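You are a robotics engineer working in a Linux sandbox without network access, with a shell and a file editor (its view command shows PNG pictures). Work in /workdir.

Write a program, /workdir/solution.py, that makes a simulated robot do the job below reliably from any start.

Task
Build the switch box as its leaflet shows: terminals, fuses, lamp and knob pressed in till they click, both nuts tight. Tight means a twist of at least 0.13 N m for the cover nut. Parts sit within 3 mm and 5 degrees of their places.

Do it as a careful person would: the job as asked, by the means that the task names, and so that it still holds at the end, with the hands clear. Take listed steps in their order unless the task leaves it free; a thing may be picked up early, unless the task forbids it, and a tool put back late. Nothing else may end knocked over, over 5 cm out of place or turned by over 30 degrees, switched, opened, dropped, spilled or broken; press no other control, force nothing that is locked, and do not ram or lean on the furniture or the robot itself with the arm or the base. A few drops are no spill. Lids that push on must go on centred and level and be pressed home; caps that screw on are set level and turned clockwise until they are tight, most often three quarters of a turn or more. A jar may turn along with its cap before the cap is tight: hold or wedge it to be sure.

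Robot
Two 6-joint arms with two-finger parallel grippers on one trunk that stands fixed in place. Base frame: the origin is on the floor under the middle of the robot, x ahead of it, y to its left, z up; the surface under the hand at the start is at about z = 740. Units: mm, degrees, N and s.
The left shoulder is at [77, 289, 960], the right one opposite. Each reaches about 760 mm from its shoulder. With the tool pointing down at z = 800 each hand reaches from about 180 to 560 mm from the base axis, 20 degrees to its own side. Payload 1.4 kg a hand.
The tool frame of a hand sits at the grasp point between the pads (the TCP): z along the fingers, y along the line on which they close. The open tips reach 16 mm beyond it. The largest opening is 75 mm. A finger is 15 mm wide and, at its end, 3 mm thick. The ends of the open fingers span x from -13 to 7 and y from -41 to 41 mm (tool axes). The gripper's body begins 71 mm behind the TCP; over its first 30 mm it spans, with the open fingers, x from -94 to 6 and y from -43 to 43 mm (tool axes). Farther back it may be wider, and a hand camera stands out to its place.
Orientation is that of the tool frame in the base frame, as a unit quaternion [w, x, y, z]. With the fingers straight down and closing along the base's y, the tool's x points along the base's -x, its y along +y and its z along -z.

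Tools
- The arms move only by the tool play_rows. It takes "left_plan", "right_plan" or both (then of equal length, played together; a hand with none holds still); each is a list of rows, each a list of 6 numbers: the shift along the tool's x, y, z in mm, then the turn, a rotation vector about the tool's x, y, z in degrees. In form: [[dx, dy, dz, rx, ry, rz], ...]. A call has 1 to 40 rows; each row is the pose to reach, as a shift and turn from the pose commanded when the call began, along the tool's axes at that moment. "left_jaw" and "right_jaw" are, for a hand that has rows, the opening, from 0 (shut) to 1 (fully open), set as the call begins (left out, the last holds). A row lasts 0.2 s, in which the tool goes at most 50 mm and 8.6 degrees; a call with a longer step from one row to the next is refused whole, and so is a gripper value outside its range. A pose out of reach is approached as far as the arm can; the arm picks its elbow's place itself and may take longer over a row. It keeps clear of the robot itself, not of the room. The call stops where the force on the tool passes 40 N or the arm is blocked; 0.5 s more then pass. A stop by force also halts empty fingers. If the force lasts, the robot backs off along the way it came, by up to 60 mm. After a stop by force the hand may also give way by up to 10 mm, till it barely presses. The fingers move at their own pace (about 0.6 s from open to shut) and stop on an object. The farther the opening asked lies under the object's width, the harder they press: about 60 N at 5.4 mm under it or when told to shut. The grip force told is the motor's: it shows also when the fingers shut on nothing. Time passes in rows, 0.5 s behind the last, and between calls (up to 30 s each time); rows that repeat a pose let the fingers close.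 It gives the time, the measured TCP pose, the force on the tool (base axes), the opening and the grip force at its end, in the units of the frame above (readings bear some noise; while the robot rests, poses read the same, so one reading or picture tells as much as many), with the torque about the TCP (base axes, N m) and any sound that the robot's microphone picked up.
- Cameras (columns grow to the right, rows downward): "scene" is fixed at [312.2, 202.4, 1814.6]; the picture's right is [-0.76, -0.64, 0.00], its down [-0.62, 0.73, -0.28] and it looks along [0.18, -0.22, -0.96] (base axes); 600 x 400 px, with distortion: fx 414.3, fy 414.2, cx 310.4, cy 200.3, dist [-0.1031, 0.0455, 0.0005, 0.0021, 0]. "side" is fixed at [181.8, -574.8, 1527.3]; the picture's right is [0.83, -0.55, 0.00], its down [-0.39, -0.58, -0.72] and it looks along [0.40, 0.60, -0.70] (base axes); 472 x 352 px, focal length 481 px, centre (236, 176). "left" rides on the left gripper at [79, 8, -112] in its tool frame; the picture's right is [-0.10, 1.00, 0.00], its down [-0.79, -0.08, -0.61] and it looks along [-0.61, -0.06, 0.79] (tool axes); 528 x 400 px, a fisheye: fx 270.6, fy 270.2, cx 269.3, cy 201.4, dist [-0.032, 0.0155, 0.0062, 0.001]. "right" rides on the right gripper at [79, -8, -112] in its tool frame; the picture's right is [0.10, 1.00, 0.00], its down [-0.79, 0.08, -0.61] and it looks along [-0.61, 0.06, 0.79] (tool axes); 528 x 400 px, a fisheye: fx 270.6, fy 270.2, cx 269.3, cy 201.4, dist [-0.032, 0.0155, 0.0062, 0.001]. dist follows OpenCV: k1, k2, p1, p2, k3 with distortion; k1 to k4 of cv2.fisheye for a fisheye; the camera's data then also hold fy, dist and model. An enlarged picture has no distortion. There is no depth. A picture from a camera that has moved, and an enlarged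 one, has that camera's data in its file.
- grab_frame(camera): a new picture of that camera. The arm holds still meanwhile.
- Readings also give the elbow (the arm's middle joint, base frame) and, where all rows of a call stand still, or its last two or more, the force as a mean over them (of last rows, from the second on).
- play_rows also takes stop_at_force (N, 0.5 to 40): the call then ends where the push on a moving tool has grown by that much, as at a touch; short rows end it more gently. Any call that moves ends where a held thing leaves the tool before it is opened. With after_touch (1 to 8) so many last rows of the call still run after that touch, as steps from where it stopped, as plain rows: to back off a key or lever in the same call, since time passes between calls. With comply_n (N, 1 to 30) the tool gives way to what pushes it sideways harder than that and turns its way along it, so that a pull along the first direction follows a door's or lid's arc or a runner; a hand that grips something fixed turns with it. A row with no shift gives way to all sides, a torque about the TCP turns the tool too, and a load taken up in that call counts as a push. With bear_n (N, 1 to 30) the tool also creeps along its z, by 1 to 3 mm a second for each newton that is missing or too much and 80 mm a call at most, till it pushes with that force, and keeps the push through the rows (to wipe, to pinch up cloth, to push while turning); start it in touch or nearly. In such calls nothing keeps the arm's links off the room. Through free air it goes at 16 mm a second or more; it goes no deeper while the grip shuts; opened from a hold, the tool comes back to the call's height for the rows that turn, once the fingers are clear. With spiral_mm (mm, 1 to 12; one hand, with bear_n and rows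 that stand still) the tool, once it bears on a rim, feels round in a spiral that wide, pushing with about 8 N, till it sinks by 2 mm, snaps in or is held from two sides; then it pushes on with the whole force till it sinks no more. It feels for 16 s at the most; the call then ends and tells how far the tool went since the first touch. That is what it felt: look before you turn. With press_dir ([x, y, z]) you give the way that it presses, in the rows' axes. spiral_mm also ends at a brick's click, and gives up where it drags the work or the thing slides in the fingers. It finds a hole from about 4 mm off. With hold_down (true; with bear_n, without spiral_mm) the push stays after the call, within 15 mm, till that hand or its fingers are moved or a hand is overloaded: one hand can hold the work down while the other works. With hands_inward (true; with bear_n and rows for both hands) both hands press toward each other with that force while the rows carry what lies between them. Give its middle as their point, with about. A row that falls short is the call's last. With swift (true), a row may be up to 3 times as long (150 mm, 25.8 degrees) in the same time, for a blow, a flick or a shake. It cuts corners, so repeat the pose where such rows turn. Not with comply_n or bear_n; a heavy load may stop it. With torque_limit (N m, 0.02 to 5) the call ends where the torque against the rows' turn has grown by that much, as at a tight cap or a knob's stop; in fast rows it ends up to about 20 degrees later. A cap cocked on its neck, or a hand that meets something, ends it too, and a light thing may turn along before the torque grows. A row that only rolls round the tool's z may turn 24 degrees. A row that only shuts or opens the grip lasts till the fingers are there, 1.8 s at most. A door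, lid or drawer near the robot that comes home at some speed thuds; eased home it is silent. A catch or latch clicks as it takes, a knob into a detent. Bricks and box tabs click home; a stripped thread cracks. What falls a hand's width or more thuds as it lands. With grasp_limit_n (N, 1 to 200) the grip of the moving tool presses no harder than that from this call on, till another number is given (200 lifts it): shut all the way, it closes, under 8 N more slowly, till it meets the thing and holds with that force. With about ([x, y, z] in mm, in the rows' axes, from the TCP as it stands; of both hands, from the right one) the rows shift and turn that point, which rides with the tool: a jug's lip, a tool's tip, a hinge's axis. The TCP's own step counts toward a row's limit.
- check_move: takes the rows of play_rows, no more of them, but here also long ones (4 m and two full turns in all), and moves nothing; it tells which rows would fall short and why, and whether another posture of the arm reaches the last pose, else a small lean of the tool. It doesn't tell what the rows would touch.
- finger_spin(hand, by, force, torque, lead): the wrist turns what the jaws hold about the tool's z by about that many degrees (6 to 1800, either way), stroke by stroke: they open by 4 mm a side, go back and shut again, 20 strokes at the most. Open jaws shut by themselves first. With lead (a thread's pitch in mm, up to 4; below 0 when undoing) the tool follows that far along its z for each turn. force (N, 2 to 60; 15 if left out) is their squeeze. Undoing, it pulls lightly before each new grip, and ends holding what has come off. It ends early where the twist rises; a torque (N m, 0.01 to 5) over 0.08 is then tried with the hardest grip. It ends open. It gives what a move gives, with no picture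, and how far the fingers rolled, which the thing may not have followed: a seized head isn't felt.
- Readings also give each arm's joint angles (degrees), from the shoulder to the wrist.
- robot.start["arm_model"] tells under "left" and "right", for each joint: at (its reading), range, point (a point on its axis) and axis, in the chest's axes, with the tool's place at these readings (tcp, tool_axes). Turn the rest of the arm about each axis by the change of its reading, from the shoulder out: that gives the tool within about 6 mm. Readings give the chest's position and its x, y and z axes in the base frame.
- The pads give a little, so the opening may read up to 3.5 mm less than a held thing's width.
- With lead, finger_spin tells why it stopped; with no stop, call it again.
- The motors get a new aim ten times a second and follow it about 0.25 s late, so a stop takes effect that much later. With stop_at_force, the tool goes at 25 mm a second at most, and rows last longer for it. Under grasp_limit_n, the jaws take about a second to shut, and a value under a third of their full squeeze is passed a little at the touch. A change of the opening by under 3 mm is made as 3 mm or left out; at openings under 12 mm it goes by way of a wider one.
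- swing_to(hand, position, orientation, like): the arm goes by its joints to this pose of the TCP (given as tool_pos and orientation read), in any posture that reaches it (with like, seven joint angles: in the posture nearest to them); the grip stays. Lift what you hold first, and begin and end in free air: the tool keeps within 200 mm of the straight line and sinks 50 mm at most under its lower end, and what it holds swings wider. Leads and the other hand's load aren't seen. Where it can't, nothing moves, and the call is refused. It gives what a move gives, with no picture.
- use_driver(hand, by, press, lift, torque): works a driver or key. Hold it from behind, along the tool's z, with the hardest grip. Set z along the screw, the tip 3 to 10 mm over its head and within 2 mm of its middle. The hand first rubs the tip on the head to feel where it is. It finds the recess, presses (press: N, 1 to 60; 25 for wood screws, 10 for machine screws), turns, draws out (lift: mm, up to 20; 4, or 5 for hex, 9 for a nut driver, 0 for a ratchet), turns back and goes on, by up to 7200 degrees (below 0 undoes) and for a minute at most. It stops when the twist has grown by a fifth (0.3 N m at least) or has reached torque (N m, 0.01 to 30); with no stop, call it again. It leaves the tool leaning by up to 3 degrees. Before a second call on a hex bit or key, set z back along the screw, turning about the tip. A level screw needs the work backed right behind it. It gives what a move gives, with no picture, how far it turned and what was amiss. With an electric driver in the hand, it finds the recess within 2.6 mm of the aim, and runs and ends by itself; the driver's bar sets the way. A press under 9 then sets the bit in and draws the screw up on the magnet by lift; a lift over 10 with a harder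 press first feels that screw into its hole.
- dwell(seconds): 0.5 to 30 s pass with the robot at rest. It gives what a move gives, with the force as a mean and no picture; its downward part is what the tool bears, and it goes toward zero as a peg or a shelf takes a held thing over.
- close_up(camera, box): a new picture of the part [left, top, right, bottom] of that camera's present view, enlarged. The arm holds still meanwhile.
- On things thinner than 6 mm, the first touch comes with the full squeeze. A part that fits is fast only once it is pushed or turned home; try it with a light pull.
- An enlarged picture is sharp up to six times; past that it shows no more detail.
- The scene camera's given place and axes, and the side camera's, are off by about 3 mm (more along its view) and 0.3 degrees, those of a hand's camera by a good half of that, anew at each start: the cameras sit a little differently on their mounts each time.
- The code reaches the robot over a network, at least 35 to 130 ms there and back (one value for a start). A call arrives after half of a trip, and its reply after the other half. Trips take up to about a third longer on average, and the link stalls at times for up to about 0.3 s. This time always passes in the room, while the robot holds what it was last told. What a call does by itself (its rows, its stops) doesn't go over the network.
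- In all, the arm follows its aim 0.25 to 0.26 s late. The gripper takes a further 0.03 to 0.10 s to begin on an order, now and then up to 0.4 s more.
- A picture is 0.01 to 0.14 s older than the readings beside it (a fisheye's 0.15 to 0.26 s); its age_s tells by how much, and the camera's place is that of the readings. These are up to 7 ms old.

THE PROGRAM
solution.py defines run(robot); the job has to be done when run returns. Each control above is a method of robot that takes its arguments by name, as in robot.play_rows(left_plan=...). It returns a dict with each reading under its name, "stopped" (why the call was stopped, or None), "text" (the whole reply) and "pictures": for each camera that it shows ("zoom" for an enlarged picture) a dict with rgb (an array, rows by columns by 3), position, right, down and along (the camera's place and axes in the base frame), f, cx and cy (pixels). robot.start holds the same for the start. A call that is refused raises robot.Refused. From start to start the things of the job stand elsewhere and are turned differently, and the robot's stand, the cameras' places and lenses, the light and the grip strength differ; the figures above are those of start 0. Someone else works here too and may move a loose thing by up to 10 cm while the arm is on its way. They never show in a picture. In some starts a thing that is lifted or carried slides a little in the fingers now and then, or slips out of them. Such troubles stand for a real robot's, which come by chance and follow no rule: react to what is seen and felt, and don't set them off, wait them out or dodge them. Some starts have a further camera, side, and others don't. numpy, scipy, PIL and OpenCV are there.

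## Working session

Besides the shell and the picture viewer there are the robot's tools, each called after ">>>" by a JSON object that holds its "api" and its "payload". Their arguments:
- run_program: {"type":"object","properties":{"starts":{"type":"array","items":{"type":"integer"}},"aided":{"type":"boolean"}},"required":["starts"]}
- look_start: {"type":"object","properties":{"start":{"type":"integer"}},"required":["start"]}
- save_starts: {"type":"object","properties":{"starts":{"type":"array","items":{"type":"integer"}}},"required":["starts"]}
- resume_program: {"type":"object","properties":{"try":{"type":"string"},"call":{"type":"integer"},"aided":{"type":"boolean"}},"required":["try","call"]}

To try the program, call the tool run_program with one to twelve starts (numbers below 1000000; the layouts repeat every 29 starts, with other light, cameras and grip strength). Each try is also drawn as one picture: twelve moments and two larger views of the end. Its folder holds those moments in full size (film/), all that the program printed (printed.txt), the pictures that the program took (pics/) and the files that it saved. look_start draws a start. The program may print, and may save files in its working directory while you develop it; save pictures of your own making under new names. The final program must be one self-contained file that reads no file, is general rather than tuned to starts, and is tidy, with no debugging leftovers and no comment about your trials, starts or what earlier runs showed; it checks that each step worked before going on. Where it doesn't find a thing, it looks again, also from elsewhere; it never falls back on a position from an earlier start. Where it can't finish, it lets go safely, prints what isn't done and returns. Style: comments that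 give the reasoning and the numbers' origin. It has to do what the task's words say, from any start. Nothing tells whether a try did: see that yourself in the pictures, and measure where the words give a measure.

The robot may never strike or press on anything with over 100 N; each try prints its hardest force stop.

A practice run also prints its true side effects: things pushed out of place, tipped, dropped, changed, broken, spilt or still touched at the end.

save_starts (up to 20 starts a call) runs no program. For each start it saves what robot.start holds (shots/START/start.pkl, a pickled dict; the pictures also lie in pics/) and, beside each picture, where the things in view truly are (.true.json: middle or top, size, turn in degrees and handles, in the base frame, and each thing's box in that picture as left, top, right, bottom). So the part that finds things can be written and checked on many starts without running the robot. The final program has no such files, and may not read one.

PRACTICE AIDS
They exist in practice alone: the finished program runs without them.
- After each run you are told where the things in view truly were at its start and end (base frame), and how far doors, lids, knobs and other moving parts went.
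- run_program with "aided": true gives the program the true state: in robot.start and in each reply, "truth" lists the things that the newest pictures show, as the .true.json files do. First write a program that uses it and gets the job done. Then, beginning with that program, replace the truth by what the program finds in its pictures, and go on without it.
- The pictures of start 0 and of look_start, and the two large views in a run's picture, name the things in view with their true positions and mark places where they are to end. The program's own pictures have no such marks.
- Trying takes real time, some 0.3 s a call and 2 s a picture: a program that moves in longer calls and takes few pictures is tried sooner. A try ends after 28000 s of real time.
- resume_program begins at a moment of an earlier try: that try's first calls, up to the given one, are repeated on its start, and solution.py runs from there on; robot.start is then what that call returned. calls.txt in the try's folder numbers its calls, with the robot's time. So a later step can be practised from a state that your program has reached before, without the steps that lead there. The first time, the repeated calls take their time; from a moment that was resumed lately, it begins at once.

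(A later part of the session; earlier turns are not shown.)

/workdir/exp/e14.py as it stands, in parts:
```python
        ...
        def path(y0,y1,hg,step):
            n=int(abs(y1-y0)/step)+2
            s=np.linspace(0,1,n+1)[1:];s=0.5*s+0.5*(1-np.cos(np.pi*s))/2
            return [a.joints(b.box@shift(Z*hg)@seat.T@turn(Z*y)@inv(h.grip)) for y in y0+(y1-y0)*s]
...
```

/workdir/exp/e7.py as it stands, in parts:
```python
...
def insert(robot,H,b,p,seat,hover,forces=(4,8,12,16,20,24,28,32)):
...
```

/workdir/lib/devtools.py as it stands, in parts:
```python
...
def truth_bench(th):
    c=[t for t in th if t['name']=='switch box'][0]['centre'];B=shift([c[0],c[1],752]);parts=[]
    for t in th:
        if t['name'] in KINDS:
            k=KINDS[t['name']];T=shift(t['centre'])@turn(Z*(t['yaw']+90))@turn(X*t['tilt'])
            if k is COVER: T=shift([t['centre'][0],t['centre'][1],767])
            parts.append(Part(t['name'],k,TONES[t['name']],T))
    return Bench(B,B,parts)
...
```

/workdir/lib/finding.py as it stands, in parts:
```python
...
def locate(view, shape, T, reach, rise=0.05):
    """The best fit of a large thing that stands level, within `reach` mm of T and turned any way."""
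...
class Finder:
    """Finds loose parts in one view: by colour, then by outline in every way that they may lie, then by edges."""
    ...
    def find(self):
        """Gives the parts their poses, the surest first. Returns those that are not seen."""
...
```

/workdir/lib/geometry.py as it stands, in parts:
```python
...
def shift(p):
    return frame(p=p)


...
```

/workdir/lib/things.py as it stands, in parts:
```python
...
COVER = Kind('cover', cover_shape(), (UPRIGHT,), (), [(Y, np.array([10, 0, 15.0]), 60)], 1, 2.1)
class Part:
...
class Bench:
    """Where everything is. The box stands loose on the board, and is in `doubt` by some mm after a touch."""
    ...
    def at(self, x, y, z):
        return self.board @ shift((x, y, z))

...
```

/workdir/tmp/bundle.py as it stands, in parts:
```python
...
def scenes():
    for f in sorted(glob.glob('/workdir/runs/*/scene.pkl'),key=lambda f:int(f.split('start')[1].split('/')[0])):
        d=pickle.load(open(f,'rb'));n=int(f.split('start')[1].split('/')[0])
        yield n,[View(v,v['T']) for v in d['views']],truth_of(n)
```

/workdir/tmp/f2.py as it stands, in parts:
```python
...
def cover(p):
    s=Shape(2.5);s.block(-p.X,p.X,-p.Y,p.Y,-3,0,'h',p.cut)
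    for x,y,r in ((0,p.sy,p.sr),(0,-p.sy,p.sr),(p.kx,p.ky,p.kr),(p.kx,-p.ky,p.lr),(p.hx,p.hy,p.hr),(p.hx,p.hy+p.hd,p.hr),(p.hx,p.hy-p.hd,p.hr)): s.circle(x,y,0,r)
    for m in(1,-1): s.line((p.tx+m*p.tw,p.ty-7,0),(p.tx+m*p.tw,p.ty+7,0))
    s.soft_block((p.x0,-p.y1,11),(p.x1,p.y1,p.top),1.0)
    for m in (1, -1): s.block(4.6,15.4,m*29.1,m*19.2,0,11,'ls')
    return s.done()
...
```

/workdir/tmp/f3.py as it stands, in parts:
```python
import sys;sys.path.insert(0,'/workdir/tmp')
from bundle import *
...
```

View /workdir/runs/025_start5/film.png

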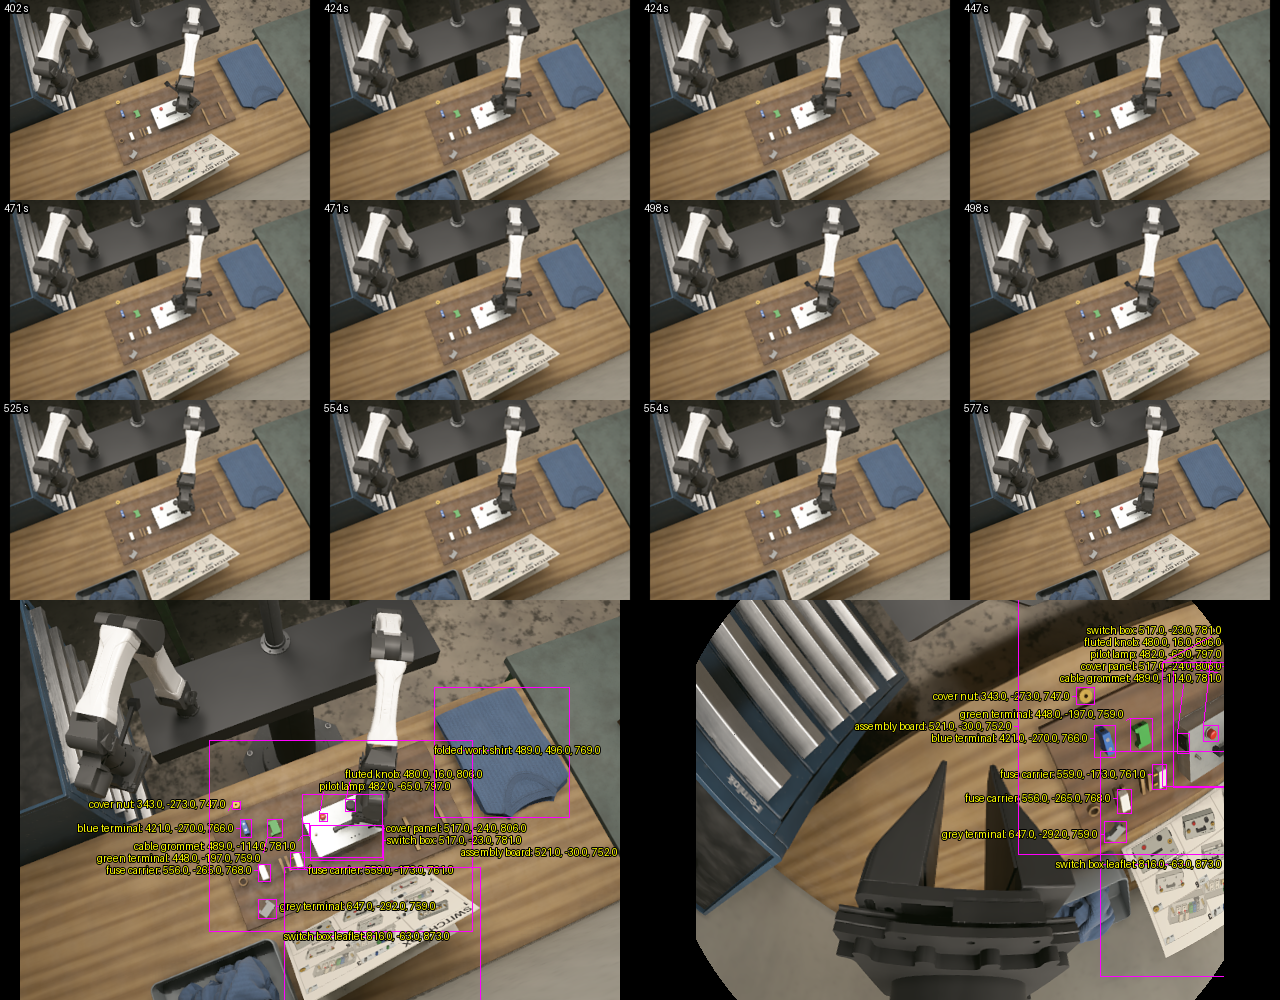

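```bash
cd /workdir; grep -v -e lead -e settle -e learn runs/012_start5/trace.txt | cut -c1-170 | grep -A14 -e landed | head -60; cat > tmp/f4.py <<'E'
"""Stores the benches that the Finder gets from the saved scenes."""
import sys;sys.path.insert(0,'/workdir/tmp')
from bundle import *
from finding import *
out={}
for n,(c,f),th in scenes():
    if n>28: continue
    tb=truth_bench(th)
    bc=locate(c,BOX,shift((520,20,752)),160);board=locate(f,GROUND,bc.T,20,8);dz=752-board.T[2,3];f.T=shift(Z*dz)@f.T;board.T=shift(Z*dz)@board.T;box=locate(f,BOX,board.T,10)
    parts=[Part(p.name,p.kind,p.tone) for p in tb.parts];b=Bench(board.T,box.T,parts)
    b.cover.T=locate(f,COVER.shape,b.at(*COVER_REST,15),20).T
    Finder(f,b,[p for p in parts if p.T is None]).find()
    out[n]=(b.board,b.box,[(p.name,p.T) for p in parts])
pickle.dump(out,open('/workdir/tmp/benches.pkl','wb'));print(sorted(out))
E
cd tmp; timeout 560 python3 f4.py
```

```text
[0, 1, 2, 3, 4, 7, 8, 9, 10, 11, 12, 13, 14, 15, 16, 17, 18, 19, 20, 21, 22, 23, 24, 25, 26, 27, 28]
```

```bash
cd /workdir; ls runs/012_start5 runs/013_start5 runs/021_start5; cut -c1-170 runs/012_start5/printed.txt | grep -v -e settle -e learn | head -70; cat runs/012_start5/trace.txt | head -5; grep -v -e lead -e settle -e learn runs/013_start5/trace.txt | cut -c1-170 | head -60
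```

```text
runs/012_start5:
calls.txt
dbg
film
film.png
pics
printed.txt
solution.py
trace.txt

runs/013_start5:
calls.txt
film
film.png
pics
printed.txt
solution.py

runs/021_start5:
calls.txt
ckpt
dbg
film
film.png
pics
printed.txt
solution.py
trace.txt
Traceback (most recent call last):
  File "solution.py", line 43, in run
    h,m,S=insert(robot,H,b,p,seat,hover);release(h,p,m,S)
          ~~~~~~^^^^^^^^^^^^^^^^^^^^^^^^
  File "solution.py", line 29, in insert
    a.play([(a.aim+aim)/2,aim,aim]);trace('F',F,a.miss(S,pt()),a.force,a.opening,a.sounds)
    ~~~~~~^^^^^^^^^^^^^^^^^^^^^^^^^
  File "/workdir/lib/arm.py", line 141, in play
    raise Blocked(self.reply['stopped'])
arm.Blocked: stopped in row 3 (right hand): the arm was blocked; the commanded pose is now the measured one
[5 10s] learn left 1 150 0.97 2.21 [-0.16  0.94 -2.84 -0.01 -0.03 -0.04]  #1
[6 11s] learn left 4 1419 0.87 3.05 [  1.33 -13.84  13.6   -3.39  -1.51   0.69]  #2
[8 15s] learn left 1 1448 0.86 3.19 [-4.64 -0.04 -4.7   0.16  0.39 -0.19]  #3
[10 21s] learn left 1 1437 0.89 3.66 [ 1.25 -0.13  0.78 -0.51 -0.25 -0.15]  #4
[12 24s] learn left 1 1427 0.88 1.69 [ 0.98  0.99 -0.35  0.06 -0.1   0.05]  #5grep: runs/013_start5/trace.txt: No such file or directory
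```

```bash
cd /workdir; grep -v -e lead -e settle -e learn runs/012_start5/trace.txt | cut -c1-170 | head -70; cat runs/013_start5/printed.txt | head -30
```

```text
[15 30s] cal True [ 0.03  0.51 -0.08  2.76  1.06 -1.25  0.    0.02 -0.03 -0.12 -0.68  0.   -0.21 -0.11 -0.04 -0.09 -0.14 -0.13  8.38 -2.76 -0.08  0.4  -0.32  0.    0.05  
  0.18 -0.08  0.  ] 
[32 72s] cal True [-0.54  0.72  0.64  2.27  1.2  -0.96  0.   -0.01 -0.15 -0.01 -0.7   0.   -0.2  -0.05 -0.03 -0.1  -0.16 -0.13  7.44 -1.5   0.18 -0.22 -0.16 -0.01 -0.25 -
  0.14  0.11  0.04] 
[34 79s] PLAN blue terminal ['r w40 d0 CD35>CD35 (0.0,0.2)'] 
[37 86s] refit blue terminal 236 0.75 6.49 [ 415.9  -271.79  764.34] [1.23 0.7  0.42]  #13
[40 91s] at grasp [ 0.96  0.52  0.52 -0.02  0.12  0.14] 
[41 93s] shut 39.10 60.00 
[43 98s] grip blue terminal 39.10 189 0.78 0.21 [-0.75 -0.07 -1.13 -0.13 -0.47 -0.03]  #14
[48 117s] grip blue terminal 39.10 189 0.79 0.08 [-0.5  -0.11 -1.32 -0.19 -0.99 -0.04]  #16
[56 139s] hover True [0.34 0.21 1.37 0.11 0.02 0.22] 
[57 142s] z 10.00 [  0.46   0.08 -10.92   0.16  -0.04   0.03] [-4.  -2.3  1.4] [] 
[58 145s] z 4 [ 0.61 -0.09 -4.5   0.08  0.09 -0.  ] [0.6 1.1 1.3] [] 
[59 149s] z 0 [-0.45 -0.73 -4.52 -0.05  0.4  -0.1 ] [-3.1 -1.6  1.7] [] 
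[60 153s] F 4 [ 1.12 -0.46 -0.46  0.1  -0.   -0.15] [-3.5 -1.8  6.4] 39.10 [] 
[61 156s] F 8 [ 1.44 -0.19  0.95  0.22 -0.11 -0.15] [-0.3  0.  10.8] 39.10 [] 
[62 160s] F 12 [ 1.95  0.63  2.96  0.36 -0.28 -0.07] [ 4.9  1.5 15.2] 39.10 ['heard: snap'] 
[62 160s] time_s: 122.0
left_tool_pos: [242.3, 428.7, 1001.8]
left_orientation: [0.001, -0.299, 0.954, -0.003]
left_force: [1.1, 1.2, 0.7]
left_wrist_torque: [0.05, 0.0, 0.05]
left_gripper_width: 74.9
left_gripper_force: 0.0
left_joint angles: [-35.4, -0.9, 0.0, 100.6, 80.4, 89.6, -0.6]
left_elbow: [72.9, 309.0, 1224.2]
right_tool_pos: [535.7, 5.4, 784.0]
right_orientation: [-0.223, 0.688, -0.665, -0.189]
right_force: [4.9, 1.5, 15.2]
right_wrist_torque: [-0.35, 0.69, 0.18]
right_gripper_width: 39.1
right_gripper_force: 59.9
right_joint angles: [28.1, 64.8, 0.0, 51.8, 43.7, 61.6, -58.9]
right_elbow: [288.9, -178.1, 1072.1]
right joints allow a turn about the tool's z of: [180.0, -50.0]
chest position: [-0.3, -0.1, 959.9]
chest axes: [[1.0, 0.0, 0.0002], [0.0, 1.0, 0.0], [-0.0002, 0.0, 1.0]]
heard: snap 
[63 164s] relaxed [ 1.41 -0.35  1.66  0.1  -0.05 -0.13] [-7.  -3.1 -1.6] 
[67 171s] refit blue terminal 208 0.82 1.13 [537.07   3.45 770.6 ] [-0.71 -0.11 -0.24]  #19
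[67 171s] seated [-0.07 -0.5  -0.4   0.71  0.11 -0.24] 
[67 173s] PLAN fuse carrier ['r w42 d0 BD5>BD5 (0.0,0.1)'] 
[71 182s] refit fuse carrier 105 0.70 2.26 [ 554.44 -265.47  765.8 ] [ 0.08  0.03 -0.06]  #20
[74 186s] at grasp [-0.37  0.29 -0.59 -0.11  0.34 -0.09] 
[75 189s] shut 41.00 60.20 
[77 194s] grip fuse carrier 41.00 111 0.79 3.27 [ 1.71  0.24 -3.29  0.17 -3.66 -0.07]  #21
[80 200s] grip fuse carrier 41.00 106 0.71 0.71 [ 1.42 -0.36 -2.78  0.17 -3.83 -0.06]  #23
[87 219s] hover False [ 0.51  0.66  3.66  0.55 -0.07 -0.11] 
[88 222s] z 9.00 [ -1.14  -0.15 -11.16   0.22   0.47  -0.19] [1.1 1.  3.1] [] 
[89 226s] z 4 [-0.55  0.52 -9.58 -0.46  0.03  0.13] [-4.6 -1.3  3.3] [] 
[90 230s] z 0 [-0.59  0.41 -9.11 -0.44  0.01  0.17] [-0.6 -1.5  5.7] [] 
[91 234s] F 4 [ 0.05  0.51 -5.57 -0.34 -0.18  0.09] [-0.9 -1.8  8. ] 41.00 [] 
[92 236s] F 8 [ 0.67  0.71 -3.88 -0.24 -0.35  0.08] [ 0.4 -1.6 11. ] 41.00 [] 
[93 240s] F 12 [ 2.31  0.76  1.13 -0.16 -0.56  0.02] [ 2.   0.1 14.6] 41.00 ['heard: snap'] 
[93 240s] time_s: 169.5
left_tool_pos: [242.3, 427.9, 1002.0]
left_orientation: [0.001, -0.298, 0.954, -0.004]
left_force: [0.1, 0.6, 0.4]
left_wrist_torque: [0.03, -0.01, -0.02]
left_gripper_width: 74.9
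left_gripper_force: 0.0
left_joint angles: [-35.2, -1.1, 0.0, 100.7, 80.4, 89.6, -0.5]
left_elbow: [72.2, 308.9, 1223.8]
right_tool_pos: [533.3, -39.6, 789.1]
right_orientation: [-0.041, 0.693, 0.716, 0.071]
right_force: [2.0, 0.1, 14.6]
right_wrist_torque: [-0.15, -0.14, -0.01]
right_gripper_width: 41.0
right_gripper_force: 59.9
right_joint angles: [22.1, 62.4, 0.0, 55.7, 56.3, 82.3, 110.6]
205.1 [487.6, -113.1, 826.5] [4.2, 3.0, -0.7] None ['1.16 times; it has an f, cx and cy of its own']
206.2 [490.5, -111.6, 821.9] [3.3, 1.3, -0.4] None []
224.6 [491.8, -111.3, 816.3] [1.2, -1.2, 9.6] None ['the right tool went since the first touch: [0.8, 0.1, -0.4]']
226.8 [492.1, -111.3, 814.2] [-3.4, -1.2, 21.0] None []
227.8 [492.2, -111.2, 814.2] [-3.6, -2.0, 19.7] None []
dict_keys(['stopped', 'text', '3.58 times; it has an f, cx and cy of its own', 'truth', 'pictures'])
```

```bash
cd /workdir; ls runs/025_start5/pics | tail -5; python3 - <<'E'
import json,glob
for run in ('016','025','012'):
    fs=sorted(glob.glob(f'runs/{run}_start5/pics/*.true.json'))
    print(run,len(fs))
    seen={}
    for f in fs[-12:]:
        for t in json.load(open(f))['things']:
            if t['centre'][2]>768 and abs(t['centre'][0]-520)<70: seen[t['name']]=(t['centre'],t['size'],t['foot_top_z'],t['tilt'])
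    for k,v in seen.items(): print('  ',k,v)
E
tail -3 runs/025_start5/calls.txt | cut -c1-300; cat exp/e10.py | tail -20
```

```text
358_zoom.png
373_zoom.json
373_zoom.png
395_zoom.json
395_zoom.png
016 0
025 0
012 0
342 575.4 s play_rows
343 576.4 s play_rows
344 576.5 s close_up
import sys;sys.path.insert(0,'/workdir/lib')
from devtools import *
from hands import *
def run(robot):
    th=robot.start['truth'] if isinstance(robot.start['truth'],list) else robot.start['truth']['things']
    for h in SIDE: Arm(robot,h).swing(PARKED*[SIDE[h],1,1,1,1,1])
    by=[t for t in th if t['name']=='assembly board'][0]['centre'][1]
    def grid(x0,x1,y0,y1,z): return np.array(list(itertools.product(np.linspace(x0,x1,30),np.linspace(y0,y1,50),[z])))
    t=time.time()
    v0=scene_view(robot,grid(330,720,-300,330,752),2.5,1.0)
    v=scene_view(robot,grid(521-235,521+185,by-385,by+400,752),5.5,2.0)
    lens=robot.start['pictures']['scene']
    lf=[t for t in th if 'leaflet' in t['name']]
    if lf:
        c=np.array(lf[0]['centre']);robot.close_up(camera='scene',box=zoom_box(lens,apply(inv(camera_frame(lens)),c+np.array([[20,-60,30],[20,60,30]]))))
    r=robot.grab_frame(camera='scene')
    pickle.dump(dict(views=[dict(rgb=x.rgb,f=x.f,cx=x.centre[0]+.5,cy=x.centre[1]+.5,T=x.T) for x in(v0,v)],truth=r['truth']),open('scene.pkl','wb'))
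    Image.fromarray(v.rgb).save('mosaic.png');print(time.time()-t)
```

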